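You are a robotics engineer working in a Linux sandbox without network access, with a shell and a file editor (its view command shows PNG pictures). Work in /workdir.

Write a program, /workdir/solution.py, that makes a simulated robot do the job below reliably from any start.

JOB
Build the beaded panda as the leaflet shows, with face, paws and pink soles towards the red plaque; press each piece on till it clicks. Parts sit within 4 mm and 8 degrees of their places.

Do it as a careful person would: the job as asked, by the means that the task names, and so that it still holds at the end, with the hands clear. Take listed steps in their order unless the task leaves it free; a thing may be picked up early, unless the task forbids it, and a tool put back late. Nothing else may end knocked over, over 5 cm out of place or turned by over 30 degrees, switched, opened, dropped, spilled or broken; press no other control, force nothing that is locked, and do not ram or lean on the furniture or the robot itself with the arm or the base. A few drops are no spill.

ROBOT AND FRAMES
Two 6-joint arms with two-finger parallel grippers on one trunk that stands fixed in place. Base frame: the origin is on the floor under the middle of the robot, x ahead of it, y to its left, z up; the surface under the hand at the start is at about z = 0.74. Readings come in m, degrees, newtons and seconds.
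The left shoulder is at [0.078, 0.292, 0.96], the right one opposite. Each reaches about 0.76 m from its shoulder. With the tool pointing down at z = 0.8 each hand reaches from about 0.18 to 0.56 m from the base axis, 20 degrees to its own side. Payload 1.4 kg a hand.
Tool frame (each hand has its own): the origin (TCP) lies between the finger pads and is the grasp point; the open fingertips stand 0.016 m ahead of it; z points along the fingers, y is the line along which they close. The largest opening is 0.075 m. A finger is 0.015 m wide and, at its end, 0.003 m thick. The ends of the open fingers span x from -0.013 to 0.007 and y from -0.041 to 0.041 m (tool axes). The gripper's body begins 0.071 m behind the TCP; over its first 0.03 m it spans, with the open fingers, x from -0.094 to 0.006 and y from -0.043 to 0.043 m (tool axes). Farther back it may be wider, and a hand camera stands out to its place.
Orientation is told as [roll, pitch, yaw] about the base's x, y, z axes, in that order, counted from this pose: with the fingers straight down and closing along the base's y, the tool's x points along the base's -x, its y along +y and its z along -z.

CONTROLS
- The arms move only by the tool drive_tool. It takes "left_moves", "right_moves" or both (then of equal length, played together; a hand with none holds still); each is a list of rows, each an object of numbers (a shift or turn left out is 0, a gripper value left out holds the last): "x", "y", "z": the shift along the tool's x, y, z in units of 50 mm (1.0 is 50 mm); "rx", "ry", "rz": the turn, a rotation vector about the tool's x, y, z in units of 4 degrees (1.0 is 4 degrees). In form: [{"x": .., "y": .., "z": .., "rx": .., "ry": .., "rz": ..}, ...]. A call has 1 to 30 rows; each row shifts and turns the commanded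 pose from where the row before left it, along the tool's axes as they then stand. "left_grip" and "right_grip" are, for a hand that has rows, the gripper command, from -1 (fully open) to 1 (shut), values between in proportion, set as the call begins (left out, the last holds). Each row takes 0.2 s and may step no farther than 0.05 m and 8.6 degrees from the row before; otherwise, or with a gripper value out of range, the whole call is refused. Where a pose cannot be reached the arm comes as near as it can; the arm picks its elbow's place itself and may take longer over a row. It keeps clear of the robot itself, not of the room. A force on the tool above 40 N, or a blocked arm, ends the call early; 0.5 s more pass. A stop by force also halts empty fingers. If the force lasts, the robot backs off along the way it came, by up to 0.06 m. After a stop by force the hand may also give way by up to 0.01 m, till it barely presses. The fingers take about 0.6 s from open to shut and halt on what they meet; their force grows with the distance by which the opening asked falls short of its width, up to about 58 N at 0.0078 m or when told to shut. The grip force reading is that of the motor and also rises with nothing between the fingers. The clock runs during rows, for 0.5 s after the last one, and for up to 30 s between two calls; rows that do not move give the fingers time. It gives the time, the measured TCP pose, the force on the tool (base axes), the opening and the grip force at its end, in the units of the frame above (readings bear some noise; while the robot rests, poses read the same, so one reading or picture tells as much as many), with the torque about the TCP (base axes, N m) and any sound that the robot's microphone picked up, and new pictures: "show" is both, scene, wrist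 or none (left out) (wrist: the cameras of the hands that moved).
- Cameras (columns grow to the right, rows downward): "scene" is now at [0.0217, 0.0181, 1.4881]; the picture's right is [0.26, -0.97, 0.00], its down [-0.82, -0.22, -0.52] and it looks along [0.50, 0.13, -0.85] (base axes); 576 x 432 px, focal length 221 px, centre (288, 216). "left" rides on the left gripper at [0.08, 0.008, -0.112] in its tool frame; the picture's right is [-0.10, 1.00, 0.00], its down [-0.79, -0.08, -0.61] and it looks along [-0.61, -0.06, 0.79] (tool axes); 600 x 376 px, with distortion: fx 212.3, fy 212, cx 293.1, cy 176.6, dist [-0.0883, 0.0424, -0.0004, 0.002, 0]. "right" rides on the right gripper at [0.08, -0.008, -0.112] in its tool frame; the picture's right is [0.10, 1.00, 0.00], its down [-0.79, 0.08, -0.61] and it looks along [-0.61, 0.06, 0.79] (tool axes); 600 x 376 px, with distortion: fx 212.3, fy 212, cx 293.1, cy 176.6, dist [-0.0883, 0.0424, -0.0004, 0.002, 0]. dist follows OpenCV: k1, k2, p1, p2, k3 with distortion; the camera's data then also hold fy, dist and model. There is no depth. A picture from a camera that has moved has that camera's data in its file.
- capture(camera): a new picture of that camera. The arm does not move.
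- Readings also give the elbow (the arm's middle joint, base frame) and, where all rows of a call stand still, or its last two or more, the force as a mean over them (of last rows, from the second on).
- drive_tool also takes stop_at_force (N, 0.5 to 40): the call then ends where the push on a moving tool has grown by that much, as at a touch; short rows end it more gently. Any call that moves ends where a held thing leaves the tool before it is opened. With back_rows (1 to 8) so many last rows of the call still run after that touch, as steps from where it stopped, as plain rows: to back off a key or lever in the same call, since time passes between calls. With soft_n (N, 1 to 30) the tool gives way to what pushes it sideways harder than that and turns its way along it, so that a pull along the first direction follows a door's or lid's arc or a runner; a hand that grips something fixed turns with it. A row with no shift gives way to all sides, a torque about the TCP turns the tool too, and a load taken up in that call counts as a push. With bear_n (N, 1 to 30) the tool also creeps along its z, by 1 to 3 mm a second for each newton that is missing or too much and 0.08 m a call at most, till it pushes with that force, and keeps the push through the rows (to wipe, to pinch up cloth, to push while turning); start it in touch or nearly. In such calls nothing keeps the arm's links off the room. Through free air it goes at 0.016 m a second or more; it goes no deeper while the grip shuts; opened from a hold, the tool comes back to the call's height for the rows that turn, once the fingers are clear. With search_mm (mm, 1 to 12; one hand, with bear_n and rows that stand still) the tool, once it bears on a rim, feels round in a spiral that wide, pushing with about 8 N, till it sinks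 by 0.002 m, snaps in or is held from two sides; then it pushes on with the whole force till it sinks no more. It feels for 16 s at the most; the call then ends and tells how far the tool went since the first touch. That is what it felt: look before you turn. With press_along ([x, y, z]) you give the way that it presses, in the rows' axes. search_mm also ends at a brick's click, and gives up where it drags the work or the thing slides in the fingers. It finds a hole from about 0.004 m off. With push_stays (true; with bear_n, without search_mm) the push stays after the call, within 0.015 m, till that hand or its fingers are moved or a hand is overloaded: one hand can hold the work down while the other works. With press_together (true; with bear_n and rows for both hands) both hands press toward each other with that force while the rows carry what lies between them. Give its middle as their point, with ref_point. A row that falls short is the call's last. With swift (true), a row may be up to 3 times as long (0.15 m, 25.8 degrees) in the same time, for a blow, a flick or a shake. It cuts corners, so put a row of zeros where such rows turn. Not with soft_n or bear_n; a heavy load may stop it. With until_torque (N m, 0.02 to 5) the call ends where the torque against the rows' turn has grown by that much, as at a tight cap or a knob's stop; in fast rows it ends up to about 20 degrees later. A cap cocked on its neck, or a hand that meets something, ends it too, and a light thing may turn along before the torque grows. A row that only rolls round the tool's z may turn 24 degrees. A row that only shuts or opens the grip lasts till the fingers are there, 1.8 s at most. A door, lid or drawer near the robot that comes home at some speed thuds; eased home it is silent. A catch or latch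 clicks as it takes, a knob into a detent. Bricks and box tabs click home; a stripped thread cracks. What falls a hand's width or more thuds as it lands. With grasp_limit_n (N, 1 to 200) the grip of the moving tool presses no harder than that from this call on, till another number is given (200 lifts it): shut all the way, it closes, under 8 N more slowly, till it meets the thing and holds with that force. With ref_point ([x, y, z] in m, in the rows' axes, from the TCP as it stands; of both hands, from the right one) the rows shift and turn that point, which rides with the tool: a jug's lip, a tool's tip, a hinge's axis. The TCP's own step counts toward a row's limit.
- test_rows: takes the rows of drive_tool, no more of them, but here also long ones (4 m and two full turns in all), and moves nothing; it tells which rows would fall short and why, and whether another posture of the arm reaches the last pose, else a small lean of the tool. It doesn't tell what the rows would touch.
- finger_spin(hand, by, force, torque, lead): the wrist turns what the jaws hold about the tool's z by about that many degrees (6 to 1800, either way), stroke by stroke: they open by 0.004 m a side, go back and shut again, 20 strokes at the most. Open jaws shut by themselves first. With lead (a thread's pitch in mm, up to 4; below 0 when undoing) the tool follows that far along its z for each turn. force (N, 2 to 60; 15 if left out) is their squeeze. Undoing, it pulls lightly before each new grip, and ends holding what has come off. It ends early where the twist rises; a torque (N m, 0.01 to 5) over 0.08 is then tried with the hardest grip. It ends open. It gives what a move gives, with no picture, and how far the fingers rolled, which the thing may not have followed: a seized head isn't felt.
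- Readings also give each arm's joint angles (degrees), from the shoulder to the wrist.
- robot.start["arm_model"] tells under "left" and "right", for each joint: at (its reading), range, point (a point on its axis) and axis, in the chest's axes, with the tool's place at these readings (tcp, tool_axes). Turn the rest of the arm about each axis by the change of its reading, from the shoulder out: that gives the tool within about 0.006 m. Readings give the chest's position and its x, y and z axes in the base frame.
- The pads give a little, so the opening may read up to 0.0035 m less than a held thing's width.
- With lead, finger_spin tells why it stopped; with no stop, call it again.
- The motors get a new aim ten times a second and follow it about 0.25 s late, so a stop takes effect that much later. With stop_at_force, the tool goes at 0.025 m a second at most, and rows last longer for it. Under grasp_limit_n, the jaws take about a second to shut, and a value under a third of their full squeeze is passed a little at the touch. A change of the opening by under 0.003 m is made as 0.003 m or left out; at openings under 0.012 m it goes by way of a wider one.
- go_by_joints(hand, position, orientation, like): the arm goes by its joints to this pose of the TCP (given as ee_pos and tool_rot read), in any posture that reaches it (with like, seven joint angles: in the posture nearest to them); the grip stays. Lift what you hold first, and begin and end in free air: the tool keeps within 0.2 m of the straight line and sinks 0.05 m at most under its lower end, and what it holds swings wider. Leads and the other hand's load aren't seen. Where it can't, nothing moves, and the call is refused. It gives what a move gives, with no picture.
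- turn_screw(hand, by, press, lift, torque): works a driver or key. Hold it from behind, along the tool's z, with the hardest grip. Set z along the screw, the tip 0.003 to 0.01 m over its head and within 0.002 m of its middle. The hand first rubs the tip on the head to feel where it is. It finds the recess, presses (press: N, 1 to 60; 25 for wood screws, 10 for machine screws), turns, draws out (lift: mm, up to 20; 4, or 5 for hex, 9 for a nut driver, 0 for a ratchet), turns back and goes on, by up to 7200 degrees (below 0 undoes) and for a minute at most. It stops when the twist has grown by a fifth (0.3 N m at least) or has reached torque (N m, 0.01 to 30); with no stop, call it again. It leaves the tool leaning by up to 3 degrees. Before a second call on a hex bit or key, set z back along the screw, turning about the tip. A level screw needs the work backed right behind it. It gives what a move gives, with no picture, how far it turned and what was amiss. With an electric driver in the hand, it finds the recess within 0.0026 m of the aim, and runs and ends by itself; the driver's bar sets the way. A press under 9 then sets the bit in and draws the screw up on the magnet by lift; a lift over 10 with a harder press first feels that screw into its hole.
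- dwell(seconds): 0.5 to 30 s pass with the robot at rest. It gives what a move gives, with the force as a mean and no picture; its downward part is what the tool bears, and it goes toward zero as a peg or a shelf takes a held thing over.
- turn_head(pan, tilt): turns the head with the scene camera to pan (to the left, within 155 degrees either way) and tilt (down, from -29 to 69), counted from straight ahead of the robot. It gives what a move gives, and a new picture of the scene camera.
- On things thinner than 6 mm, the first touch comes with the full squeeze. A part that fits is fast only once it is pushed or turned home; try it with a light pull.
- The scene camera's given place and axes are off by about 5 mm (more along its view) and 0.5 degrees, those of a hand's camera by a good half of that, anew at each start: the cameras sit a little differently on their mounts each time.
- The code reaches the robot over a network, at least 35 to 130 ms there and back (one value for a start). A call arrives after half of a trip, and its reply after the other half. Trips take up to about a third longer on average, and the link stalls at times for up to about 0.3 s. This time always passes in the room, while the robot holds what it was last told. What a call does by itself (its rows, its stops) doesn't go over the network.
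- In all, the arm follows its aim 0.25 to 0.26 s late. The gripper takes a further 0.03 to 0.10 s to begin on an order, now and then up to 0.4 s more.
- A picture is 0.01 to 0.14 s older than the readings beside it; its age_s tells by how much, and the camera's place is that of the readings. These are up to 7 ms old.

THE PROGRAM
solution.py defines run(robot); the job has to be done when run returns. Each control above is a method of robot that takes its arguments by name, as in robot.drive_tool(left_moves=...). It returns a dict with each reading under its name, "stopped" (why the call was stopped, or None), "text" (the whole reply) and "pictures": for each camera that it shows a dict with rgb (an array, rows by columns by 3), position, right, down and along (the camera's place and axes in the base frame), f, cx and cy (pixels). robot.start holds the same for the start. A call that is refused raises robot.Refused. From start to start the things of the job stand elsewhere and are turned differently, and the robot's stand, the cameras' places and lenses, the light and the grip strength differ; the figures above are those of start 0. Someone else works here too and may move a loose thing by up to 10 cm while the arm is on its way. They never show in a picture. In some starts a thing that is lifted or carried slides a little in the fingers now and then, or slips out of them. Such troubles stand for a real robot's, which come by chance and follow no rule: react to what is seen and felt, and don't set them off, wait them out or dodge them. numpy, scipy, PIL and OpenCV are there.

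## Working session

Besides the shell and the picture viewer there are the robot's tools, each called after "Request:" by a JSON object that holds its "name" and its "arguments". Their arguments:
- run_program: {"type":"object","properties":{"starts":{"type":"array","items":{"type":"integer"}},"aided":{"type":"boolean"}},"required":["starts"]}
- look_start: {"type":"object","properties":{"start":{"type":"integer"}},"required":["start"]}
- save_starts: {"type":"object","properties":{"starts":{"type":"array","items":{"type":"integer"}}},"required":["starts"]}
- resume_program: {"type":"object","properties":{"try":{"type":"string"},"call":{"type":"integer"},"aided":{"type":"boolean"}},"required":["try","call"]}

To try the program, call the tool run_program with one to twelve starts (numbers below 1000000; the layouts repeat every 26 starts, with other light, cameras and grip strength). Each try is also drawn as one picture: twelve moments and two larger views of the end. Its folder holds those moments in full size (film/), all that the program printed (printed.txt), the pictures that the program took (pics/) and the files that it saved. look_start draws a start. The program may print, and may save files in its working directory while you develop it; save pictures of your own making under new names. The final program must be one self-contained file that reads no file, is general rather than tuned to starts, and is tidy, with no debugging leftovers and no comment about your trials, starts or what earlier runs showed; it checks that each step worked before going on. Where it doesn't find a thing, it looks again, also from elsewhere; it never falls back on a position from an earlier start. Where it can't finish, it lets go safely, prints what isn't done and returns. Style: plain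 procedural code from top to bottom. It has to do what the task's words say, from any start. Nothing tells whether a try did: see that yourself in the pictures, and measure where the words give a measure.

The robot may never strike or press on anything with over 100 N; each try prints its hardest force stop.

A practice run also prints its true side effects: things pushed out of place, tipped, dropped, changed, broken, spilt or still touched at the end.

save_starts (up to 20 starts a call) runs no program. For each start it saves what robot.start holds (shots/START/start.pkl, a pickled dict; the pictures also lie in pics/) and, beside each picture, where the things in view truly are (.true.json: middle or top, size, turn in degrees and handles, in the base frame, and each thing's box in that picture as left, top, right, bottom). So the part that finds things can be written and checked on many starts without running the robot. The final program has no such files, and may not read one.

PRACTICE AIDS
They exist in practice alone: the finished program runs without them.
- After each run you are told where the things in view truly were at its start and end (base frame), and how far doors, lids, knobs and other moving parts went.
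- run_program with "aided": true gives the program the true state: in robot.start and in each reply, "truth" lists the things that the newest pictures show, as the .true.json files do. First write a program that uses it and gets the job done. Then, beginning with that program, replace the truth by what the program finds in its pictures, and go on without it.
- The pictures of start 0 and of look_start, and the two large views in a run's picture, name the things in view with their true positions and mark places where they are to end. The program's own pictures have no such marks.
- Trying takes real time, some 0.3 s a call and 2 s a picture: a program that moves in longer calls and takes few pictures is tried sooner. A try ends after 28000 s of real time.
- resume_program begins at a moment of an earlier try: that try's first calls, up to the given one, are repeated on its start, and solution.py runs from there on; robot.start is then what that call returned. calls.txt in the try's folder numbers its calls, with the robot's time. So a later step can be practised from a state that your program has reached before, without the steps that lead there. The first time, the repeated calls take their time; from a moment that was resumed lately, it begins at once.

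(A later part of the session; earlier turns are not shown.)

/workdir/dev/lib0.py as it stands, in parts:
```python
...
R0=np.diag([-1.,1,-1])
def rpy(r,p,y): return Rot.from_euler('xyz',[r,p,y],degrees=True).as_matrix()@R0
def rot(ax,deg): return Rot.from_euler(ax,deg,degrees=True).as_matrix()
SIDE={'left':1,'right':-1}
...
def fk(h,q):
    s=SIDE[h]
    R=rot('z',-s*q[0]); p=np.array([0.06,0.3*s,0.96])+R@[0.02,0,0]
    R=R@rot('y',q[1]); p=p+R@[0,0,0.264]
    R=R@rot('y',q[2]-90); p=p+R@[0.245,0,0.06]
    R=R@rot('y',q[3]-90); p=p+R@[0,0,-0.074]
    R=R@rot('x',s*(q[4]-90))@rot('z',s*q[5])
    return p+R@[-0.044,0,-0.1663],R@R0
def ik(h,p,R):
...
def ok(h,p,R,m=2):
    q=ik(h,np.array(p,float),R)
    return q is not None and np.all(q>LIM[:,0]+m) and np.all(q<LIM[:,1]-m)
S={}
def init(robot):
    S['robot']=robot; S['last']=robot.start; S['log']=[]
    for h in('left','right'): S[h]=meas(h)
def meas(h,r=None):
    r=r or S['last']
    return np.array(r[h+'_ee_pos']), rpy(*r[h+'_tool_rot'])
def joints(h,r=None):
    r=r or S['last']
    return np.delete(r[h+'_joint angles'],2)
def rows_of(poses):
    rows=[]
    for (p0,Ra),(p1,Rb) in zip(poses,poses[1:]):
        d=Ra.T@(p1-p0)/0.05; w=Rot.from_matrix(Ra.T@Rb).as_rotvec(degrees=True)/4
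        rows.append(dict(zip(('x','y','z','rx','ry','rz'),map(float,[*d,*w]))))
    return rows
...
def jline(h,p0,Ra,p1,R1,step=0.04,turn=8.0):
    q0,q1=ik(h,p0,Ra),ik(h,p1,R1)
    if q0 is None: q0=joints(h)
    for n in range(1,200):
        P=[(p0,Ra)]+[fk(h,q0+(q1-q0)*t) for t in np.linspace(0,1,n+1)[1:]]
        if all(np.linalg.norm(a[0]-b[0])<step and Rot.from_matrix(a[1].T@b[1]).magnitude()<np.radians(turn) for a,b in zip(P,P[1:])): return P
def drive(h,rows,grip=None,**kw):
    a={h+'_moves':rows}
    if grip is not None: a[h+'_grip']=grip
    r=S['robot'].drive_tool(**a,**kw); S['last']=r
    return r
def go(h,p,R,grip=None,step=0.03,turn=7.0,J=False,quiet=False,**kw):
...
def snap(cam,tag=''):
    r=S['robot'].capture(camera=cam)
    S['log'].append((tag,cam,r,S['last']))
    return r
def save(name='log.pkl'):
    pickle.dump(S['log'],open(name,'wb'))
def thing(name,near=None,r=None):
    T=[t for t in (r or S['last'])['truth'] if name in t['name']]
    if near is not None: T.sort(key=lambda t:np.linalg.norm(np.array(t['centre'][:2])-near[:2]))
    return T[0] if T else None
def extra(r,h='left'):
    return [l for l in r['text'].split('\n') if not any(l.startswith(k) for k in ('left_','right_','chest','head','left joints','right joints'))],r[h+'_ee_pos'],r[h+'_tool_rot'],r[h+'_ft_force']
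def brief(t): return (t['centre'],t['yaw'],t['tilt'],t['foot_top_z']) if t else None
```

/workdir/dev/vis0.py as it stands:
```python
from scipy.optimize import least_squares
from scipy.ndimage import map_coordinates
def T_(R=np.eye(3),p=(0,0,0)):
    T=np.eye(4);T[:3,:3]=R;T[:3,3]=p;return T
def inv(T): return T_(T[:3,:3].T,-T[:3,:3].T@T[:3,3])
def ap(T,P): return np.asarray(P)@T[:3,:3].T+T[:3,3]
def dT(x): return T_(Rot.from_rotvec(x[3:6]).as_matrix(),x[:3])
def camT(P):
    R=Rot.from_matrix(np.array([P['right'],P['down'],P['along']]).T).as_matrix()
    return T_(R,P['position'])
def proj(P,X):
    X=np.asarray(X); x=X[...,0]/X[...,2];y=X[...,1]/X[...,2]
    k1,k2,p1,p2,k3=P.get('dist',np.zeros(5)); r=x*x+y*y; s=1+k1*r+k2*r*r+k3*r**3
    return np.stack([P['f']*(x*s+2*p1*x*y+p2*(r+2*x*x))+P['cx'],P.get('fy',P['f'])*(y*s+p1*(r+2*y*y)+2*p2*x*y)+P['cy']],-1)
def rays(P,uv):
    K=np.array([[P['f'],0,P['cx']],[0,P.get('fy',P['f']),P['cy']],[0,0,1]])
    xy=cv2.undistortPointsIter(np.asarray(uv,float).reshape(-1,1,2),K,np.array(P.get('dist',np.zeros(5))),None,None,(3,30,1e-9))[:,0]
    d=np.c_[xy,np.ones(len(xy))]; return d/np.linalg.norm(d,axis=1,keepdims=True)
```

```bash
cd /workdir; cat $(ls -d runs/*|tail -1)/printed.txt | cut -c1-420
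```

```text
go left [0.406 0.297 0.9  ] err mm [-1.3 -0.8  1.6] deg [-0.1  0.   0.1] F [-2.0, 0.4, -0.1] 
go left [0.406 0.297 0.771] err mm [ 1.5 -0.8  1.4] deg [-0.1 -0.4  0. ] F [-0.1, -0.8, 0.3] 
go left [0.406 0.297 0.88 ] err mm [-0.5 -0.4 -3. ] deg [ 0.1  0.4 -0.1] F [-1.5, -0.7, -1.5] 
go left [0.3907 0.1549 0.88  ] err mm [-0.4 -0.9 -0.7] deg [-0.3  0.1 -0.2] F [-2.2, 1.5, -1.2] 
go left [0.3907 0.1549 0.809 ] err mm [ 0.  -1.4  1.1] deg [-0.4 -0.1 -0.1] F [-0.2, 0.4, -0.3] 
([0.388, 0.149, 0.807], -123.0, 2, [0.777, 0.837]) [0.0077 0.0059 0.    ]
go left [0.3983 0.1608 0.809 ] err mm [-1.4 -2.5 -0.7] deg [-0.3  0.1  0. ] F [-0.8, 0.9, 0.7] 
([0.393, 0.153, 0.805], -123.0, 2, [0.775, 0.835]) [0.0027 0.0019 0.    ]
go left [0.401  0.1627 0.809 ] err mm [-0.6 -1.9 -0.4] deg [-0.2 -0.   0.1] F [-0.8, 0.6, 0.1] 
([0.396, 0.155, 0.805], -123.0, 2, [0.775, 0.836]) [-0.0003 -0.0001  0.    ]
go left [0.401  0.1627 0.787 ] err mm [-0.5 -2.4 15.3] deg [-0.3  0.   0.1] F [-0.3, -0.1, -0.4] stopped in row 4 (left hand): the force on the tool changed by as much as was asked; the commanded pose now lies on the row's line, as far along as the tool got
(['clock: 11.6', "stopped in row 4 (left hand): the force on the tool changed by as much as was asked; the commanded pose now lies on the row's line, as far along as the tool got"], [0.4005, 0.1603, 0.8023], [-0.3, -0.1, -19.9], [-0.3, -0.1, -0.4])
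touch 0.005 ([0.396, 0.155, 0.799], -123.0, 2, [0.769, 0.829])
(['clock: 14.3'], [0.4003, 0.1607, 0.8016], [-0.5, -0.1, -19.9], [-0.5, -0.5, 13.4])
bear 0.005 ([0.397, 0.155, 0.799], -123.0, 2, [0.769, 0.829]) ([0.379, 0.159, 0.757], 170.0, 0, [0.74, 0.774])
go left [0.401  0.1627 0.809 ] err mm [-0.5 -1.5 -7.2] deg [-0.4 -0.1  0.1] F [-0.4, -1.0, 8.8] 
([0.397, 0.155, 0.799], -123.0, 2, [0.769, 0.829]) [-0.0028 -0.0001  0.    ]
go left [0.3982 0.1626 0.809 ] err mm [ 2.1 -1.3 -7.2] deg [-0.5 -0.5  0.1] F [-0.9, 0.4, 8.3] 
([0.396, 0.155, 0.799], -123.0, 2, [0.769, 0.829]) [-0.0018 -0.0001  0.    ]
go left [0.3963 0.1626 0.809 ] err mm [ 3.6 -2.2 -7.3] deg [-0.5 -0.6 -0. ] F [0.7, 1.1, 9.3] 
([0.396, 0.155, 0.799], -123.0, 2, [0.769, 0.829]) [-0.0018 -0.0001  0.    ]
go left [0.3945 0.1625 0.809 ] err mm [ 5.1 -2.3 -7.4] deg [-0.6 -0.8 -0.1] F [0.1, -0.6, 10.7] 
go left [0.3945 0.1625 0.787 ] err mm [ 3.5 -1.6 16.5] deg [-0.6 -0.3 -0. ] F [-0.1, 0.3, 0.3] stopped in row 4 (left hand): the force on the tool changed by as much as was asked; the commanded pose now lies on the row's line, as far along as the tool got
(['clock: 19.1', "stopped in row 4 (left hand): the force on the tool changed by as much as was asked; the commanded pose now lies on the row's line, as far along as the tool got"], [0.398, 0.1609, 0.8035], [-0.5, -0.5, -20.0], [-0.1, 0.3, 0.3])
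touch 0.0035 ([0.395, 0.156, 0.8], -123.0, 2, [0.77, 0.831])
(['clock: 21.8'], [0.4004, 0.16, 0.8012], [-0.5, -1.1, -20.0], [-0.5, 0.5, 13.6])
bear 0.0035 ([0.397, 0.155, 0.799], -123.0, 2, [0.768, 0.83]) ([0.379, 0.159, 0.757], 170.0, 0, [0.74, 0.774])
go left [0.3945 0.1625 0.809 ] err mm [ 5.6 -2.2 -7.5] deg [-1.  -1.2 -0. ] F [1.0, -0.9, 10.2] 
([0.397, 0.155, 0.799], -123.0, 2, [0.768, 0.83]) [-0.0043 -0.0001  0.    ]
go left [0.3902 0.1624 0.809 ] err mm [ 9.1 -3.6 -7.6] deg [-1.2 -1.7 -0.1] F [1.1, -0.4, 9.0] 
([0.397, 0.155, 0.799], -123.0, 3, [0.768, 0.83]) [-0.0043 -0.0001  0.    ]
go left [0.3858 0.1623 0.809 ] err mm [12.9 -3.1 -7.7] deg [-1.2 -2.5 -0. ] F [1.2, 0.1, 8.8] 
([0.396, 0.155, 0.799], -123.0, 3, [0.768, 0.83]) [-0.0033 -0.0001  0.    ]
go left [0.3825 0.1622 0.809 ] err mm [15.8 -3.  -7.6] deg [-1.2 -3.1 -0. ] F [0.5, -0.9, 8.7] 
go left [0.3825 0.1622 0.787 ] err mm [14.8 -2.2 15.7] deg [-1.  -2.7 -0. ] F [1.0, 0.1, -0.6] stopped in row 4 (left hand): the force on the tool changed by as much as was asked; the commanded pose now lies on the row's line, as far along as the tool got
(['clock: 26.6', "stopped in row 4 (left hand): the force on the tool changed by as much as was asked; the commanded pose now lies on the row's line, as far along as the tool got"], [0.3973, 0.16, 0.8027], [0.0, -2.9, -20.0], [1.0, 0.1, -0.6])
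touch 0.002 ([0.394, 0.156, 0.801], -123.0, 3, [0.77, 0.832])
(['clock: 29.3'], [0.3982, 0.1596, 0.801], [0.0, -3.2, -20.0], [-2.8, 2.4, 13.1])
bear 0.002 ([0.395, 0.156, 0.799], -123.0, 3, [0.768, 0.83]) ([0.379, 0.159, 0.757], 170.0, 0, [0.74, 0.774])
go left [0.3825 0.1622 0.809 ] err mm [14.7 -3.3 -7.7] deg [-0.9 -3.  -0.1] F [1.3, 0.3, 8.2] 
([0.395, 0.155, 0.799], -123.0, 3, [0.768, 0.83]) [-0.0043 -0.0001  0.    ]
go left [0.3782 0.1621 0.809 ] err mm [18.5 -3.1 -7.9] deg [-0.9 -3.7 -0.1] F [2.2, 0.2, 9.6] 
([0.395, 0.155, 0.799], -123.0, 4, [0.768, 0.83]) [-0.0043 -0.0001  0.    ]
go left [0.3738 0.162  0.809 ] err mm [22.4 -3.  -7.9] deg [-0.9 -4.3 -0.2] F [2.1, 1.1, 9.6] 
([0.394, 0.155, 0.799], -123.0, 4, [0.768, 0.831]) [-0.0033 -0.0001  0.    ]
go left [0.3705 0.1619 0.809 ] err mm [25.2 -2.9 -8.1] deg [-0.9 -5.1 -0.2] F [2.5, 0.7, 10.1] 
go left [0.3705 0.1619 0.787 ] err mm [25.4 -1.2 15. ] deg [-0.3 -5.1 -0.2] F [1.2, -0.8, -0.4] stopped in row 4 (left hand): the force on the tool changed by as much as was asked; the commanded pose now lies on the row's line, as far along as the tool got
(['clock: 34.0', "stopped in row 4 (left hand): the force on the tool changed by as much as was asked; the commanded pose now lies on the row's line, as far along as the tool got"], [0.3959, 0.1607, 0.802], [1.5, -4.9, -20.3], [1.2, -0.8, -0.4])
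touch 0 ([0.393, 0.157, 0.8], -123.0, 5, [0.769, 0.832])
(['clock: 36.7'], [0.3969, 0.1606, 0.8004], [1.5, -5.1, -20.3], [-1.1, 1.1, 14.0])
bear 0 ([0.394, 0.156, 0.799], -123.0, 5, [0.767, 0.831]) ([0.379, 0.159, 0.757], 170.0, 0, [0.74, 0.774])
go left [0.3705 0.1619 0.809 ] err mm [ 18.5  -2.7 -11.3] deg [-0.7 -4.  -0.3] F [1.7, 1.4, 4.1] 
(['clock: 38.9'], [0.376, 0.1602, 0.7872], [-0.2, -1.1, -19.8], [-2.3, 0.6, 0.5])
go left [0.389  0.1592 0.8777] err mm [-13.3   0.3 -17.2] deg [0.6 4.6 0.4] F [0.0, 0.2, -0.3] 
end ([0.39, 0.155, 0.792], -122.0, 0, [0.763, 0.822]) ([0.378, 0.159, 0.757], 170.0, 0, [0.74, 0.774])
go left [0.26  0.058 0.9  ] err mm [-9.  -0.9 -4.8] deg [0.4 4.2 0.3] F [1.2, -0.6, -0.2] 
go left [0.26  0.058 0.757] err mm [-18.2  -0.1  -0.9] deg [0.3 3.9 0.3] F [-0.6, -0.1, 3.9] 
go left [0.26  0.058 0.88 ] err mm [-12.5  -0.1  -6.7] deg [0.6 4.2 0.5] F [0.3, 0.0, -0.8] 
go left [0.4191 0.1905 0.88  ] err mm [-12.3   0.1 -14.8] deg [0.2 3.9 0.6] F [-1.0, 0.9, -0.2] 
go left [0.4191 0.1905 0.795 ] err mm [-13.3   2.6   5.6] deg [0.9 2.8 0.7] F [-2.1, 0.1, 9.8] 
([0.521, 0.069, 0.751], -149.0, 0, [0.74, 0.762]) [-0.0979  0.1215  0.    ]
go left [0.3212 0.312  0.795 ] err mm [-18.2   0.4  -7.8] deg [0.7 4.  0.4] F [1.4, -0.1, -1.7] 
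([0.521, 0.069, 0.751], -149.0, 0, [0.74, 0.762]) [-0.0979  0.1215  0.    ]
UNREACHABLE left [0.2232 0.4336 0.795 ] [ -30.1063   -1.6577  153.8065   27.8512   90.     -130.1063]
([0.521, 0.069, 0.751], -149.0, 0, [0.74, 0.762]) [-0.0979  0.1215  0.    ]
UNREACHABLE left [0.1253 0.5551 0.795 ] [ -74.7601    6.5577  145.041    28.4013   90.     -174.7601]
UNREACHABLE left [0.1253 0.5551 0.773 ] [ -74.7601   11.572   146.6815   21.7465   90.     -174.7601]
Traceback (most recent call last):
  File "solution.py", line 112, in run
    r=go(h,p-[0,0,0.022],R,stop_at_force=6,step=0.005); print(extra(r)); print('touch',off,brief(thing(name,g,snap(h))))
                                                              ~~~~~^^^
  File "solution.py", line 91, in extra
    return [l for l in r['text'].split('\n') if not any(l.startswith(k) for k in ('left_','right_','chest','head','left joints','right joints'))],r[h+'_ee_pos'],r[h+'_tool_rot'],r[h+'_ft_force']
                       ~^^^^^^^^
TypeError: 'NoneType' object is not subscriptable
```

```bash
cd /workdir; cat > /tmp/e1.py <<'EOF'
def run(robot):
    init(robot)
    rng=np.random.default_rng(1)
    out=open('out.txt','w'); J=[]
    pl=np.array(thing('plinth')['centre'])
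    r=robot.test_rows(left_moves=[{'z':-0.1}]); print(r,file=out)
    for h in ('left','right'):
        o='right' if h=='left' else 'left'
        go(o,[0.25,0.45*SIDE[o],1.0],rpy(0,0,0),quiet=True,J=True)
        p,R=np.array([0.35,0.2*SIDE[h],0.97]),rpy(0,0,0)
        r=robot.go_by_joints(hand=h,position=list(p),orientation=[0,0,0]); S['last']=r; S[h]=(p,R)
        print(extra(r,h),file=out)
        n=0
        while n<24:
            az=np.degrees(np.arctan2(pl[1]-0.3*SIDE[h],pl[0]-.06))
            R=rpy(rng.uniform(-12,12),rng.uniform(-30,12),az+rng.uniform(-100,100))
            d=R@np.array([-0.3,0,0.95]); hh=rng.uniform(0.2,0.3) if h=='right' else rng.uniform(0.16,0.28)
            c=pl-d*hh/-d[2]+np.r_[rng.uniform(-.04,.04,2),0]
            p=c-R@[0.08,0,-0.112]
            if not ok(h,p,R,3) or p[2]<(0.9 if (h=='right' or p[1]<0.03) else 0.83): continue
            P=jline(h,*S[h],p,R)
            if min(x[0][2] for x in P)<0.83: continue
            q0=joints(h); r=go(h,p,R,J=True,quiet=True); snap(h,'pl'); n+=1
            J.append((h,'free',ik(h,p,R),joints(h),q0,r[h+'_ft_force'],r[h+'_moment'],meas(h)))
        go(h,[0.35,0.2*SIDE[h],0.97],rpy(0,0,0),quiet=True,J=True)
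    go('right',[0.25,-0.45,1.0],rpy(0,0,0),quiet=True,J=True)
    h='left'
    # stiffness: press shut fingers on the table
    for R in (rpy(0,0,0),rpy(0,-25,-50)):
        p=np.array([0.36,0.44,0.80]); go(h,p,R,grip=1,J=True,quiet=True)
        for d in ([0,0,-.04],[0,0,-.05],[0,0,-.06],[0.01,0,-.06],[-0.01,0,-.06],[0,0.01,-.06],[0,-.01,-.06],[0,0,-.065],[0,0,-.05],[0,0,0]):
            q0=joints(h); r=go(h,p+d,R,quiet=True)
            J.append((h,'press',ik(h,p+d,R),joints(h),q0,r[h+'_ft_force'],r[h+'_moment'],meas(h)))
        go(h,p+[0,0,-.04],R,quiet=True)
        r=drive(h,[{}]*10,bear_n=15,press_along=list(R.T@[0,0,-1.])); print(extra(r),file=out)
        r=drive(h,[{}]*2); print(extra(r),file=out)
        r=go(h,p+[0,0,.02],R,quiet=True); print('after bear',meas(h)[0]-p-[0,0,.02],extra(r),file=out)
        r=robot.go_by_joints(hand=h,position=list(p),orientation=list(Rot.from_matrix(R@R0).as_euler('xyz',degrees=True))); S['last']=r; S[h]=(p,R); print(extra(r),file=out)
    # small steps
    R=rpy(0,-15,-20); p=np.array([0.45,0.35,0.85]); go(h,p,R,J=True,quiet=True)
    for j in range(6):
        q=ik(h,p,R)
        for d in (0.2,0.4,0.6,0.8,1.0,0.8,0.6,0.4,0.2,0,-0.2,-0.4,0):
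            qq=q.copy(); qq[j]+=d; q0=joints(h); r=go(h,*fk(h,qq),quiet=True)
            J.append((h,'step%d'%j,qq,joints(h),q0,r[h+'_ft_force'],r[h+'_moment'],meas(h)))
    # gripper views
    go('right',[0.33,-0.16,0.98],rpy(75,0,0),J=True,quiet=True)
    for g in (-1,1):
      for yaw in (-140,-95,-50,-5,40):
        if go(h,[0.29,0.08,0.93],rpy(0,0,yaw),J=True,grip=g,quiet=True): snap('right','grip')
    save(); pickle.dump(J,open('J.pkl','wb'))
EOF
cat dev/lib0.py /tmp/e1.py > solution.py
```

```text
(no output)
```

Request:
{"name": "run_program", "arguments": {"starts": [3], "aided": true}}

```text
start 3: the program ran to its end; ended at 238 s after 236 calls; force stops 0; side effects: none; picture: runs/009_start3/film.png
truly, at the start (base frame, m): panda plinth middle [0.406, 0.11, 0.757], turned -76.0 degrees; panda body middle [0.497, 0.302, 0.769], turned -43.0 degrees; panda shoulder yoke middle [0.488, -0.019, 0.753], turned 179.0 degrees; panda head middle [0.238, 0.224, 0.765], turned 4.0 degrees; panda ear middle [0.567, 0.1, 0.749], turned 109.0 degrees; panda foot middle [0.297, -0.017, 0.751], turned -22.0 degrees; panda ear middle [0.226, -0.139, 0.749], turned -58.0 degrees; panda foot middle [0.35, -0.068, 0.751], turned 146.0 degrees; panda tail middle [0.311, 0.271, 0.749], turned 78.0 degrees; bamboo stalk middle [0.45, -0.125, 0.808], turned -56.0 degrees; bamboo sprig middle [0.352, -0.154, 0.753], turned -73.0 degrees; stalk holder middle [0.45, -0.125, 0.755], turned -56.0 degrees
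truly, at the end (base frame, m): panda plinth middle [0.406, 0.11, 0.757], turned -76.0 degrees; panda body middle [0.497, 0.302, 0.769], turned -43.0 degrees; panda shoulder yoke middle [0.488, -0.019, 0.753], turned 179.0 degrees; panda head middle [0.238, 0.224, 0.765], turned 4.0 degrees; panda ear middle [0.567, 0.1, 0.749], turned 109.0 degrees; panda foot middle [0.297, -0.017, 0.751], turned -22.0 degrees; panda ear middle [0.226, -0.139, 0.749], turned -58.0 degrees; panda foot middle [0.35, -0.068, 0.751], turned 146.0 degrees; panda tail middle [0.311, 0.271, 0.749], turned 78.0 degrees; bamboo stalk middle [0.45, -0.125, 0.808], turned -56.0 degrees; bamboo sprig middle [0.352, -0.154, 0.753], turned -73.0 degrees; stalk holder middle [0.45, -0.125, 0.755], turned -56.0 degrees; leaflet middle [0.729, 0.017, 0.873], turned -90.0 degrees
```

```bash
cd /workdir; D=$(ls -d runs/*|tail -1); cat $D/out.txt | cut -c1-420; cat > /tmp/t.py <<EOF
exec(open('dev/lib0.py').read())
J=pickle.load(open('$D/J.pkl','rb'))
np.set_printoptions(precision=2)
def jac(h,q):
    p,R=fk(h,q);M=[]
    for i in range(6):
        qq=q.copy();qq[i]+=0.01;p2,R2=fk(h,qq);M.append(np.r_[p2-p,Rot.from_matrix(R2@R.T).as_rotvec()]/np.radians(.01))
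    return np.array(M).T
for h in ('left','right'):
    E=np.array([(c-q)*np.sign(q-q0) for hh,k,c,q,q0,F,M,m in J if k=='free' and hh==h]); print(h,'lag',E.mean(0),E.std(0))
    E=np.array([(c-q) for hh,k,c,q,q0,F,M,m in J if k=='free' and hh==h]); print(h,'bias',E.mean(0))
X=np.array([c-q for h,k,c,q,q0,F,M,m in J if k=='press']);Y=np.array([-jac(h,q).T@np.r_[F,M] for h,k,c,q,q0,F,M,m in J if k=='press'])
for x,y,j in zip(X,Y,[j for j in J if j[1]=='press']): print(x,y,j[5])
print('K',(np.radians(X)*Y).sum(0)/(np.radians(X)**2).sum(0))
for j in range(6):
    A=[x for x in J if x[1]=='step%d'%j]
    print(j,np.array([ik(x[0],*x[7])[j]-A[-1][2][j] for x in A]))
EOF
python3 /tmp/t.py
```

```text
{'stopped': None, 'text': 'every row is in reach', 'every row is in reach': '', 'truth': [{'name': 'panda plinth', 'centre': [0.406, 0.11, 0.757], 'size': [0.14, 0.12, 0.034], 'yaw': -76.0, 'tilt': 0, 'foot_top_z': [0.74, 0.774]}, {'name': 'panda body', 'centre': [0.497, 0.302, 0.769], 'size': [0.056, 0.056, 0.058], 'yaw': -43.0, 'tilt': 0, 'foot_top_z': [0.74, 0.798]}, {'name': 'panda shoulder yoke', 'centre': [0.48
(['clock: 3.5'], [0.35, 0.1996, 0.9698], [-0.1, -0.1, 0.0], [-2.2, 0.9, -0.7])
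(['clock: 61.3'], [0.3508, -0.1982, 0.9709], [0.7, -0.3, 0.2], [-0.1, -1.4, 0.0])
(['clock: 127.2'], [0.3612, 0.4423, 0.752], [0.4, 0.2, 0.0], [-0.7, -0.3, 12.9])
(['clock: 128.2'], [0.3612, 0.4423, 0.752], [0.4, 0.2, 0.0], [-1.2, -0.1, 12.3])
after bear [-0.0041  0.001  -0.0328] (['clock: 129.4'], [0.3559, 0.441, 0.7872], [0.2, 0.6, 0.1], [-0.5, -0.2, 0.7])
(['clock: 130.2'], [0.3587, 0.4407, 0.7978], [0.3, 0.5, -0.1], [2.1, 1.1, -1.2])
(['clock: 144.2'], [0.3608, 0.4379, 0.7595], [-0.1, -25.4, -49.4], [-3.0, -0.6, 14.0])
(['clock: 145.2'], [0.3608, 0.4379, 0.7595], [-0.1, -25.4, -49.4], [-3.9, -0.6, 14.2])
after bear [-0.0017 -0.0036 -0.0195] (['clock: 146.4'], [0.3583, 0.4364, 0.8005], [-0.4, -25.3, -49.4], [-0.4, 0.0, -1.1])
(['clock: 147.2'], [0.3603, 0.4386, 0.8015], [0.0, -25.4, -49.8], [0.1, -0.6, -0.4])
left lag [0.11 0.31 0.27 0.23 0.14 0.2 ] [0.22 0.23 0.43 0.33 0.12 0.24]
left bias [-0.01  0.14 -0.23  0.13 -0.    0.04]
right lag [0.12 0.21 0.09 0.05 0.16 0.16] [0.15 0.31 0.61 0.4  0.21 0.17]
right bias [-0.01  0.13 -0.19  0.1  -0.08 -0.03]
[ 0.25  0.18  0.3  -0.08  0.    0.15] [-0.15  0.27  0.31  0.12  0.07 -0.02] [0.7, -0.2, 0.5]
[ 0.25  0.65  0.2  -0.55  0.    0.15] [ 0.01  2.28  1.21 -0.13 -0.07  0.02] [0.3, 0.2, 6.9]
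[ 0.25  2.06  0.32 -1.99 -0.1   0.15] [-0.03  2.57  1.2  -0.31 -0.12 -0.  ] [0.0, -0.1, 8.2]
[ 0.22  1.8   0.07 -3.38 -0.7   0.12] [ 0.14  1.56 -0.41 -1.18 -0.21 -0.04] [-3.4, -1.1, 7.3]
[-0.34  1.86  1.29 -1.35 -0.5  -0.24] [-0.59  2.86  2.11  0.35  0.2  -0.04] [2.7, -0.7, 7.5]
[-0.56  1.96  0.34 -2.7   0.6  -0.36] [-0.88  1.35 -0.08 -0.78  0.37 -0.15] [-1.0, -3.4, 5.8]
[ 0.5   1.61  1.12 -2.13 -1.7   0.3 ] [ 0.75  2.19  1.28 -0.09 -0.5   0.12] [0.0, 2.5, 6.6]
[-0.35  2.44  0.7  -3.04 -1.5  -0.25] [-0.2   2.59  0.55 -0.86 -0.07 -0.07] [-1.7, -1.5, 9.6]
[-0.15  0.35  0.7  -1.15 -1.   -0.15] [ 0.14  0.66  0.72  0.25 -0.1   0.05] [1.1, 1.0, 1.3]
[ 0.15 -0.46 -0.18  0.14 -0.5   0.05] [-0.08 -0.14  0.46  0.49 -0.04  0.05] [1.7, 0.6, -1.4]
[-0.11  0.46 -0.14 -0.05 -0.21 -0.22] [-0.25  0.01 -0.23 -0.18  0.11 -0.05] [-0.3, -1.0, 0.5]
[-0.11  1.98  0.2  -1.72 -0.11 -0.42] [ 0.42  1.73  0.26 -0.52 -0.09 -0.1 ] [-2.8, 0.1, 7.2]
[-0.01  3.46  0.46 -3.66  0.19 -0.52] [ 0.06  3.87  1.06 -0.79  0.32 -0.15] [-3.5, -1.3, 15.1]
[ 0.56  3.23  0.62 -5.58  0.06 -0.97] [ 0.59  3.29  0.29 -1.21  0.02 -0.28] [-5.3, -0.6, 14.0]
[-0.22  2.92  1.54 -2.87  0.92 -1.32] [ 0.29  4.65  2.17 -0.28  0.32 -0.13] [-1.9, 0.0, 16.5]
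[-0.21  3.01  0.71 -4.46  1.68 -1.37] [-0.13  3.17  0.91 -0.64  0.41 -0.14] [-2.3, -1.5, 12.1]
[ 0.64  3.26  1.14 -3.63 -0.78 -1.02] [ 1.13  5.19  2.77 -0.06 -0.16 -0.07] [-2.3, 2.6, 17.7]
[-0.01  4.17  0.65 -4.46  0.29 -1.62] [ 0.43  5.05  1.73 -0.78  0.26 -0.2 ] [-4.0, -0.5, 19.0]
[-0.01  1.78  0.4  -1.92  0.29 -1.42] [ 0.18  2.17  1.34  0.09  0.13 -0.05] [0.1, 0.5, 7.0]
[-0.11  0.18 -1.12  0.7   0.29 -0.82] [ 0.05 -0.33 -0.17  0.06 -0.04  0.04] [0.0, 0.2, -1.3]
K [61.47 69.12 80.54 10.01 12.33  6.34]
0 [-0.05  0.03  0.31  0.74  0.75  0.92  0.71  0.52  0.33  0.2  -0.03 -0.18 -0.06]
1 [-0.04  0.16  0.27  0.53  0.67  0.76  0.63  0.56  0.61  0.48  0.26  0.08  0.03]
2 [ 0.37  0.45  0.71  1.19  1.27  0.65  0.77  0.81  0.16  0.05  0.05 -0.12  0.36]
3 [ 0.34  0.4   0.26  0.96  0.6   0.7   0.78  0.28  0.33  0.35  0.17 -0.16 -0.05]
4 [-0.08  0.29  0.29  0.64  0.73  0.74  0.6   0.69  0.24  0.35 -0.02  0.03  0.02]
5 [ 0.08  0.49  0.43  0.84  0.84  0.84  0.86  0.42  0.52  0.12  0.2  -0.08  0.04]
```

```bash
cd /workdir; cat >> dev/lib0.py <<'EOF'
def sync(h,p,R):
    r=S['robot'].go_by_joints(hand=h,position=[float(x) for x in p],orientation=[float(x) for x in Rot.from_matrix(R@R0).as_euler('xyz',degrees=True)]); S['last']=r; S[h]=(np.array(p),R); return r
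EOF
cat > /tmp/e1.py <<'EOF'
def run(robot):
    init(robot)
    out=open('out.txt','w'); rng=np.random.default_rng(0)
    h='left'
    for name,near,peg,dz,top,yaw in (('body',None,(-0.012,0.002),0,0.029,-20),('ear',[0.486,0.29],(0.010,-0.038),0.008,0.009,20),('foot',[0.26,0.058],(-0.034,-0.038),0.006,0.011,-108)):
        t=thing(name,near,robot.start); c=np.array(t['centre'])
        R=rpy(0,0,yaw) if name!='ear' else rpy(0,-20,yaw)
        go(h,[c[0],c[1],0.90],R,grip=-1,J=True,quiet=True)
        go(h,c+[0,0,dz+0.002],R,quiet=True)
        drive(h,[{}]*3,grip=1)
        go(h,[c[0],c[1],0.88],R,quiet=True)
        if name=='foot': R=rpy(0,0,-100)
        pl=thing('plinth',r=robot.start); g=np.array(pl['centre'])+rot('z',pl['yaw'])@[*peg,0]
        p=np.array([g[0],g[1],0.88]); go(h,p,R,quiet=True)
        p[2]=0.762+top+dz+0.016; go(h,p,R,quiet=True)
        for off in (0.005,0.004,0.004,0.003,0.003,0.003,0.002,0.002,0.002,0.001):
            a=rng.uniform(0,6.3); o=np.array([np.cos(a),np.sin(a),0])*off
            for i in range(4):
                t=thing(name,g,snap(h)); e=g+o-t['centre']; e[2]=0.762+top+0.011-t['centre'][2]
                if np.linalg.norm(e)<0.0013: break
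                if i<3: p=p+e*0.8; go(h,p,R,quiet=True)
            m0=meas(h)[0]
            r=go(h,p-[0,0,0.016],R,step=0.003,quiet=True); t2=thing(name,g,snap(h))
            print(name,'before',np.round((t['centre']-g)[:2]*1e3,1),t['tilt'],'after',np.round((t2['centre']-g)[:2]*1e3,1),'z',round((t2['centre'][2]-0.762-top)*1e3),t2['tilt'],'moved',np.round((meas(h)[0]-m0)*1e3,1),r[h+'_ft_force'],extra(r)[0][1:],file=out)
            if off>0.001: go(h,p,R,step=0.004,quiet=True)
        for d in range(20,60,4):
            r=go(h,p-[0,0,d/1e3],R,step=0.003,quiet=True); t2=thing(name,g,snap(h))
            print(d,brief(t2),extra(r),[k for k in r if 'sound' in k or 'heard' in k],file=out)
            if 'click' in r['text']: print(r['text'],file=out); break
        go(h,p-[0,0,0.011],R,quiet=True)
        r=drive(h,[{}]*3,grip=-0.9 if name=='body' else 0.1)
        go(h,p+[0,0,0.08],R,quiet=True); r=snap(h); print('end',brief(thing(name,g,r)),brief(thing('plinth',g,r)),file=out)
EOF
cat dev/lib0.py /tmp/e1.py > solution.py
```

```text
(no output)
```

Request:
{"name": "run_program", "arguments": {"starts": [20], "aided": true}}

```text
start 20: the program crashed; ended at 209 s after 311 calls; force stops 2, the hardest at 43 N; side effects: none; picture: runs/010_start20/film.png
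truly, at the start (base frame, m): panda plinth middle [0.379, 0.159, 0.757], turned 170.0 degrees; panda body middle [0.406, 0.297, 0.769], turned -123.0 degrees; panda shoulder yoke middle [0.226, 0.197, 0.753], turned -69.0 degrees; panda head middle [0.25, 0.282, 0.765], turned -4.0 degrees; panda ear middle [0.486, 0.29, 0.749], turned 155.0 degrees; panda foot middle [0.26, 0.058, 0.751], turned 162.0 degrees; panda ear middle [0.507, -0.061, 0.749], turned -26.0 degrees; panda foot middle [0.521, 0.069, 0.751], turned -149.0 degrees; panda tail middle [0.494, 0.231, 0.749], turned 167.0 degrees; bamboo stalk middle [0.463, -0.154, 0.808], turned -107.0 degrees; bamboo sprig middle [0.381, -0.005, 0.753], turned 74.0 degrees; stalk holder middle [0.463, -0.154, 0.755], turned -107.0 degrees; sample sign middle [0.615, 0.398, 0.757], turned -84.0 degrees; leaflet middle [0.677, 0.041, 0.873], turned -87.0 degrees
truly, at the end (base frame, m): panda plinth middle [0.345, 0.159, 0.757], turned 166.0 degrees; panda body middle [0.356, 0.154, 0.791], turned -128.0 degrees; panda shoulder yoke middle [0.226, 0.197, 0.753], turned -69.0 degrees; panda head middle [0.25, 0.282, 0.765], turned -4.0 degrees; panda ear middle [0.344, 0.197, 0.771], turned 149.0 degrees; panda foot middle [0.196, 0.584, 0.752], turned -92.0 degrees; panda ear middle [0.507, -0.061, 0.749], turned -26.0 degrees; panda foot middle [0.521, 0.069, 0.751], turned -149.0 degrees; panda tail middle [0.494, 0.231, 0.749], turned 167.0 degrees; bamboo stalk middle [0.463, -0.154, 0.808], turned -107.0 degrees; bamboo sprig middle [0.381, -0.005, 0.753], turned 74.0 degrees; stalk holder middle [0.463, -0.154, 0.755], turned -107.0 degrees; sample sign middle [0.615, 0.398, 0.757], turned -84.0 degrees
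go left [0.3745 0.2026 0.7398] err mm [-0.3  1.5 42.4] deg [ 0.8  0.6 -1.1] F [-0.5, 0.1, 1.1] stopped in row 2 (left hand): the force on the tool passed its limit at 43 N (the readings are from after the stop); the commanded pose is now the measured one
go left [0.431 0.155 0.751] err mm [13.8 23.5 27.2] deg [ 5.5 -3.1  0.5] F [0.5, 0.5, 1.1] stopped in row 1 (left hand): the force on the tool passed its limit at 40 N (the readings are from after the stop); the commanded pose is now the measured one
go left [0.4196 0.1845 0.7926] err mm [ -1.6  -2.7 -11.3] deg [-0.6  0.4  0.1] F [0.7, -0.4, -0.9] stopped in row 4 (left hand): the held thing left the tool; the commanded pose is now the measured one
UNREACHABLE left [0.1798 0.4762 0.8718] [ -49.8264  -17.0937  144.2697   52.824    90.     -149.8264]
UNREACHABLE left [0.1798 0.4762 0.8558] [ -49.8264  -15.068   146.9327   48.1353   90.     -149.8264]
Traceback (most recent call last):
  File "solution.py", line 118, in run
    print(name,'before',np.round((t['centre']-g)[:2]*1e3,1),t['tilt'],'after',np.round((t2['centre']-g)[:2]*1e3,1),'z',round((t2['centre'][2]-0.762-top)*1e3),t2['tilt'],'moved',np.round((meas(h)[0]-m0)*1e3,1),r[h+'_ft_force'],extra(r)[0][1:],file=out)
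                                                                                                                                                                                                                 ~^^^^^^^^^^^^^^^
TypeError: 'NoneType' object is not subscriptable
```

```bash
cd /workdir; D=$(ls -d runs/*|tail -1); cat $D/out.txt | grep -v "^left_\|^right_\|^chest\|^head" | cut -c1-200
```

```text
body before [-4.5 -4.9] 2 after [-2.5 -3.9] z 8 2 moved [ 1.1  0.1 -2.7] [-0.8, 0.7, 7.3] []
body before [-0.5  5.1] 2 after [2.5 4.1] z 8 2 moved [ 2.6 -1.6 -2.9] [0.2, -0.5, 7.5] []
body before [3.5 3.1] 2 after [4.5 2.1] z 8 2 moved [ 0.4 -0.5 -3.1] [-2.0, -0.2, 6.6] []
body before [3.5 0.1] 2 after [ 5.5 -0.9] z 8 2 moved [ 2.  -0.7 -3.7] [0.5, 0.1, 6.5] []
body before [ 1.5 -2.9] 2 after [ 4.5 -3.9] z 8 2 moved [ 2.6 -2.  -3.6] [-1.7, 0.0, 4.0] []
body before [ 2.5 -2.9] 2 after [ 4.5 -2.9] z 8 2 moved [ 1.7 -0.4 -4.2] [-1.0, -0.3, 6.6] []
body before [-1.5 -0.9] 2 after [-0.5  0.1] z 2 1 moved [  0.9   1.3 -10.2] [-0.1, 0.4, 3.9] []
body before [ 0.5 -1.9] 1 after [ 0.5 -3.9] z 8 1 moved [ 0.6 -0.9 -4.6] [-0.1, 0.8, 5.2] []
body before [-2.5 -0.9] 1 after [-0.5  0.1] z 2 1 moved [  1.7   0.9 -10.1] [-0.1, 0.3, 2.7] []
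body before [1.5 0.1] 1 after [0.5 0.1] z 2 1 moved [ -1.4   0.6 -11.1] [-0.5, 1.2, 2.6] []
20 ([0.391, 0.155, 0.793], -123.0, 1, [0.763, 0.822]) (['clock: 65.6'], [0.3939, 0.1596, 0.7954], [0.3, 0.0, -20.0], [-0.4, -0.3, 3.5]) []
24 ([0.391, 0.155, 0.792], -123.0, 1, [0.763, 0.822]) (['clock: 66.7'], [0.3939, 0.1595, 0.7953], [0.3, 0.0, -20.0], [-0.3, 0.5, 6.7]) []
28 ([0.391, 0.155, 0.792], -123.0, 1, [0.763, 0.822]) (['clock: 67.7'], [0.3939, 0.1595, 0.7951], [0.4, 0.0, -20.1], [-0.6, 1.1, 10.1]) []
32 ([0.391, 0.155, 0.792], -123.0, 1, [0.762, 0.822]) (['clock: 68.9'], [0.3942, 0.16, 0.795], [0.4, 0.0, -20.0], [-1.7, 0.1, 11.5]) []
36 ([0.391, 0.155, 0.792], -123.0, 1, [0.762, 0.822]) (['clock: 69.9'], [0.3944, 0.1603, 0.7948], [0.4, 0.0, -20.0], [-2.5, 0.3, 14.5]) []
40 ([0.391, 0.155, 0.792], -123.0, 1, [0.762, 0.822]) (['clock: 71.0'], [0.394, 0.1595, 0.7948], [0.4, 0.0, -20.1], [-1.6, 0.7, 15.3]) []
44 ([0.391, 0.155, 0.792], -123.0, 1, [0.762, 0.822]) (['clock: 72.0'], [0.3938, 0.1591, 0.7946], [0.4, 0.0, -20.1], [-2.4, 0.8, 16.7]) []
48 ([0.39, 0.155, 0.791], -123.0, 0, [0.762, 0.821]) (['clock: 73.1', 'heard: snap'], [0.3935, 0.1595, 0.7938], [0.8, 0.1, -20.1], [-2.9, -0.3, 20.3]) ['heard']
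52 ([0.39, 0.155, 0.791], -123.0, 0, [0.762, 0.821]) (['clock: 74.1'], [0.3938, 0.1599, 0.7936], [0.8, 0.1, -20.0], [-2.7, 1.0, 20.5]) []
56 ([0.39, 0.155, 0.791], -123.0, 0, [0.762, 0.821]) (['clock: 75.2'], [0.394, 0.1603, 0.7936], [0.9, 0.2, -19.9], [-4.2, 0.8, 24.6]) []
end ([0.39, 0.155, 0.791], -123.0, 0, [0.762, 0.82]) ([0.379, 0.159, 0.757], 170.0, 0, [0.74, 0.774])
ear before [ 2.2 -5.2] 2 after [ 4.2 -4.2] z 8 1 moved [ 1.9  1.2 -3.9] [-3.2, 0.2, 10.4] []
ear before [ 4.2 -0.2] 1 after [ 7.2 -1.2] z 8 2 moved [ 3.3 -0.5 -4.8] [-2.2, 1.8, 10.6] []
ear before [ 2.2 -3.2] 2 after [ 4.2 -4.2] z 8 2 moved [ 1.3 -0.2 -3.6] [-1.4, 0.3, 10.4] []
ear before [ 3.2 -0.2] 1 after [ 7.2 -0.2] z 8 1 moved [ 3.6 -0.5 -4. ] [-1.8, 0.4, 8.2] []
ear before [-0.8 -3.2] 2 after [ 1.2 -4.2] z 8 2 moved [ 1.8 -0.8 -3.8] [-3.3, 1.3, 11.7] []
ear before [0.2 2.8] 1 after [5.2 2.8] z 8 1 moved [ 4.2 -1.1 -3.8] [-1.8, 1.1, 8.5] []
ear before [ 2.2 -2.2] 2 after [ 3.2 -2.2] z 8 2 moved [ 1.   0.1 -4.4] [-4.2, 1.2, 10.3] []
ear before [-1.8 -1.2] 2 after [-0.8 -1.2] z 0 2 moved [  0.9  -0.4 -12.1] [-0.4, 1.2, 1.7] []
ear before [1.2 0.8] 1 after [2.2 0.8] z 8 1 moved [ 1.1 -0.9 -4.9] [-1.6, -0.4, 10.5] []
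ear before [-1.8  0.8] 2 after [ 1.2 -0.2] z 6 2 moved [ 2.9 -0.8 -4.7] [-2.8, 1.3, 5.5] []
20 ([0.376, 0.197, 0.771], 154.0, 1, [0.762, 0.78]) (['clock: 145.2'], [0.3757, 0.203, 0.7808], [-0.2, -19.9, 19.9], [-1.2, -0.1, 6.3]) []
24 ([0.376, 0.197, 0.771], 154.0, 1, [0.762, 0.78]) (['clock: 146.3'], [0.3759, 0.2032, 0.7807], [-0.2, -19.9, 19.9], [-3.4, 0.6, 11.2]) []
28 ([0.376, 0.197, 0.771], 154.0, 1, [0.762, 0.78]) (['clock: 147.3'], [0.376, 0.2033, 0.7807], [-0.2, -19.9, 19.8], [-3.6, 1.5, 14.2]) []
32 ([0.376, 0.197, 0.771], 154.0, 1, [0.762, 0.78]) (['clock: 148.4'], [0.376, 0.203, 0.7806], [0.0, -20.1, 19.7], [-5.8, 1.0, 17.8]) []
36 ([0.376, 0.197, 0.771], 154.0, 0, [0.762, 0.78]) (['clock: 149.4'], [0.3761, 0.2033, 0.7806], [0.1, -20.2, 19.6], [-6.4, 1.1, 22.1]) []
40 ([0.376, 0.197, 0.771], 154.0, 0, [0.762, 0.78]) (['clock: 150.5'], [0.3762, 0.2032, 0.7805], [0.2, -20.2, 19.4], [-7.4, 1.6, 26.9]) []
44 ([0.376, 0.197, 0.771], 154.0, 0, [0.762, 0.78]) (['clock: 151.6'], [0.3761, 0.2034, 0.78], [0.2, -20.2, 19.3], [-9.6, 2.3, 30.5]) []
48 ([0.376, 0.197, 0.771], 154.0, 0, [0.762, 0.78]) (['clock: 152.6'], [0.3751, 0.2041, 0.7778], [0.6, -19.9, 19.1], [-10.9, 2.3, 31.1]) []
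52 ([0.376, 0.197, 0.771], 154.0, 0, [0.762, 0.78]) (['clock: 153.7'], [0.3752, 0.2042, 0.7776], [0.6, -19.9, 19.0], [-12.8, 3.3, 37.0]) []
56 ([0.374, 0.198, 0.772], 153.0, 1, [0.763, 0.781]) (['clock: 154.7', 'stops so far: 1, the hardest at 43 N', 'stopped in row 2 (left hand): the force on the tool passed its limit at 43 N (the readin
end ([0.375, 0.196, 0.771], 153.0, 0, [0.762, 0.78]) ([0.379, 0.158, 0.757], 171.0, 0, [0.74, 0.774])
foot before [-0.1 13.5] 8 after [ 0.9 13.5] z 26 8 moved [ 0.2  0.3 -0.2] [-6.9, 5.4, 30.1] ['stops so far: 1, the hardest at 43 N']
foot before [  7.9 -14.5] 5 after [  7.9 -14.5] z 1 4 moved [ 0.4 -0.3 -0.5] [-0.5, 0.9, 11.2] ['stops so far: 2, the hardest at 43 N']
foot before [-16.1   2.5] 2 after [-13.1   1.5] z 0 2 moved [ 2.3 -1.5 -9.9] [-0.3, 0.0, 4.2] ['stops so far: 2, the hardest at 43 N']
foot before [-1.1 -2.5] 3 after [-0.1 -2.5] z 0 3 moved [  0.2  -1.1 -10.9] [-1.3, 0.4, 3.9] ['stops so far: 2, the hardest at 43 N']
foot before [-2.1 -1.5] 4 after [-1.1 -2.5] z 0 3 moved [  1.   -0.8 -11.3] [-0.1, -0.5, 2.3] ['stops so far: 2, the hardest at 43 N']
foot before [-3.1  2.5] 4 after [-2.1  1.5] z 0 3 moved [  1.7  -0.4 -10.6] [-2.0, -1.4, 3.8] ['stops so far: 2, the hardest at 43 N']
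```

```bash
cd /workdir; cat > /tmp/e1.py <<'EOF'
def run(robot):
    init(robot)
    np.set_printoptions(precision=2)
    out=open('out.txt','w'); rng=np.random.default_rng(0)
    h='left'
    def rep(tag):
        p,R=S[h]; pm,Rm=meas(h)
        print('%-8s'%tag,'mm',(pm-p)*1e3,'dq',ik(h,pm,Rm)-ik(h,p,R),file=out)
    R=rpy(0,-22,-20); p=np.array([0.55,0.2,0.95])
    go(h,p,R,J=True,quiet=True); rep('move')
    for i in range(3): S['last']=robot.dwell(seconds=0.5); rep('dwell')
    for i in range(3):
        P=snap(h)['pictures'][h]; T=camT(P); pm,Rm=meas(h); print(Rm.T@(T[:3,3]-pm)*1e3,file=out)
    for k in range(2):
        for i in range(7):
            p=p-[0,0,0.004]; go(h,p,R,step=0.002,quiet=True); rep('down')
        S['last']=robot.dwell(seconds=2); rep('dwell')
        for i in range(2):
            p=p+[0,0,0.014]; go(h,p,R,step=0.004,quiet=True); rep('up')
    for i in range(3):
        sync(h,p+rng.normal(0,0.01,3),R); rep('sync')
    go(h,p,R,quiet=True); rep('back')
    q=ik(h,p,R)
    for i in range(5):
        P=[S[h]]+[fk(h,q+a*np.array([.4,.4,.5,.9,.6,.6])) for a in (1,-.8,.6,-.45,.3,-.15,0)]
        drive(h,rows_of(P)); S[h]=P[-1]; rep('dither')
        q=q+rng.normal(0,0.3,6)
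    for i in range(6):
        p=p+np.r_[rng.normal(0,0.002,2),-0.003]; c=p.copy()
        o=[]
        for j in range(4):
            go(h,c,R,quiet=True); e=p-meas(h)[0]; o.append(np.round(e*1e3,1)); c=c+0.8*e
        print(*o,file=out)
EOF
cat dev/lib0.py dev/vis0.py /tmp/e1.py > solution.py
```

```text
(no output)
```

Request:
{"name": "run_program", "arguments": {"starts": [20]}}

```text
start 20: the program ran to its end; ended at 64 s after 60 calls; force stops 0; side effects: none; picture: runs/011_start20/film.png
truly, at the start (base frame, m): panda plinth middle [0.379, 0.159, 0.757], turned 170.0 degrees; panda body middle [0.406, 0.297, 0.769], turned -123.0 degrees; panda shoulder yoke middle [0.226, 0.197, 0.753], turned -69.0 degrees; panda head middle [0.25, 0.282, 0.765], turned -4.0 degrees; panda ear middle [0.486, 0.29, 0.749], turned 155.0 degrees; panda foot middle [0.26, 0.058, 0.751], turned 162.0 degrees; panda ear middle [0.507, -0.061, 0.749], turned -26.0 degrees; panda foot middle [0.521, 0.069, 0.751], turned -149.0 degrees; panda tail middle [0.494, 0.231, 0.749], turned 167.0 degrees; bamboo stalk middle [0.463, -0.154, 0.808], turned -107.0 degrees; bamboo sprig middle [0.381, -0.005, 0.753], turned 74.0 degrees; stalk holder middle [0.463, -0.154, 0.755], turned -107.0 degrees; sample sign middle [0.615, 0.398, 0.757], turned -84.0 degrees; leaflet middle [0.677, 0.041, 0.873], turned -87.0 degrees
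truly, at the end (base frame, m): panda plinth middle [0.379, 0.159, 0.757], turned 170.0 degrees; panda body middle [0.406, 0.297, 0.769], turned -123.0 degrees; panda shoulder yoke middle [0.226, 0.197, 0.753], turned -69.0 degrees; panda head middle [0.25, 0.282, 0.765], turned -4.0 degrees; panda ear middle [0.486, 0.29, 0.749], turned 155.0 degrees; panda foot middle [0.26, 0.058, 0.751], turned 162.0 degrees; panda ear middle [0.507, -0.061, 0.749], turned -26.0 degrees; panda foot middle [0.521, 0.069, 0.751], turned -149.0 degrees; panda tail middle [0.494, 0.231, 0.749], turned 167.0 degrees; bamboo stalk middle [0.463, -0.154, 0.808], turned -107.0 degrees; bamboo sprig middle [0.381, -0.005, 0.753], turned 74.0 degrees; leaflet middle [0.677, 0.041, 0.873], turned -87.0 degrees; sample sign middle [0.615, 0.398, 0.757], turned -84.0 degrees; sample figure middle [0.721, 0.405, 0.822], turned -82.0 degrees; stalk holder middle [0.463, -0.154, 0.755], turned -107.0 degrees
```

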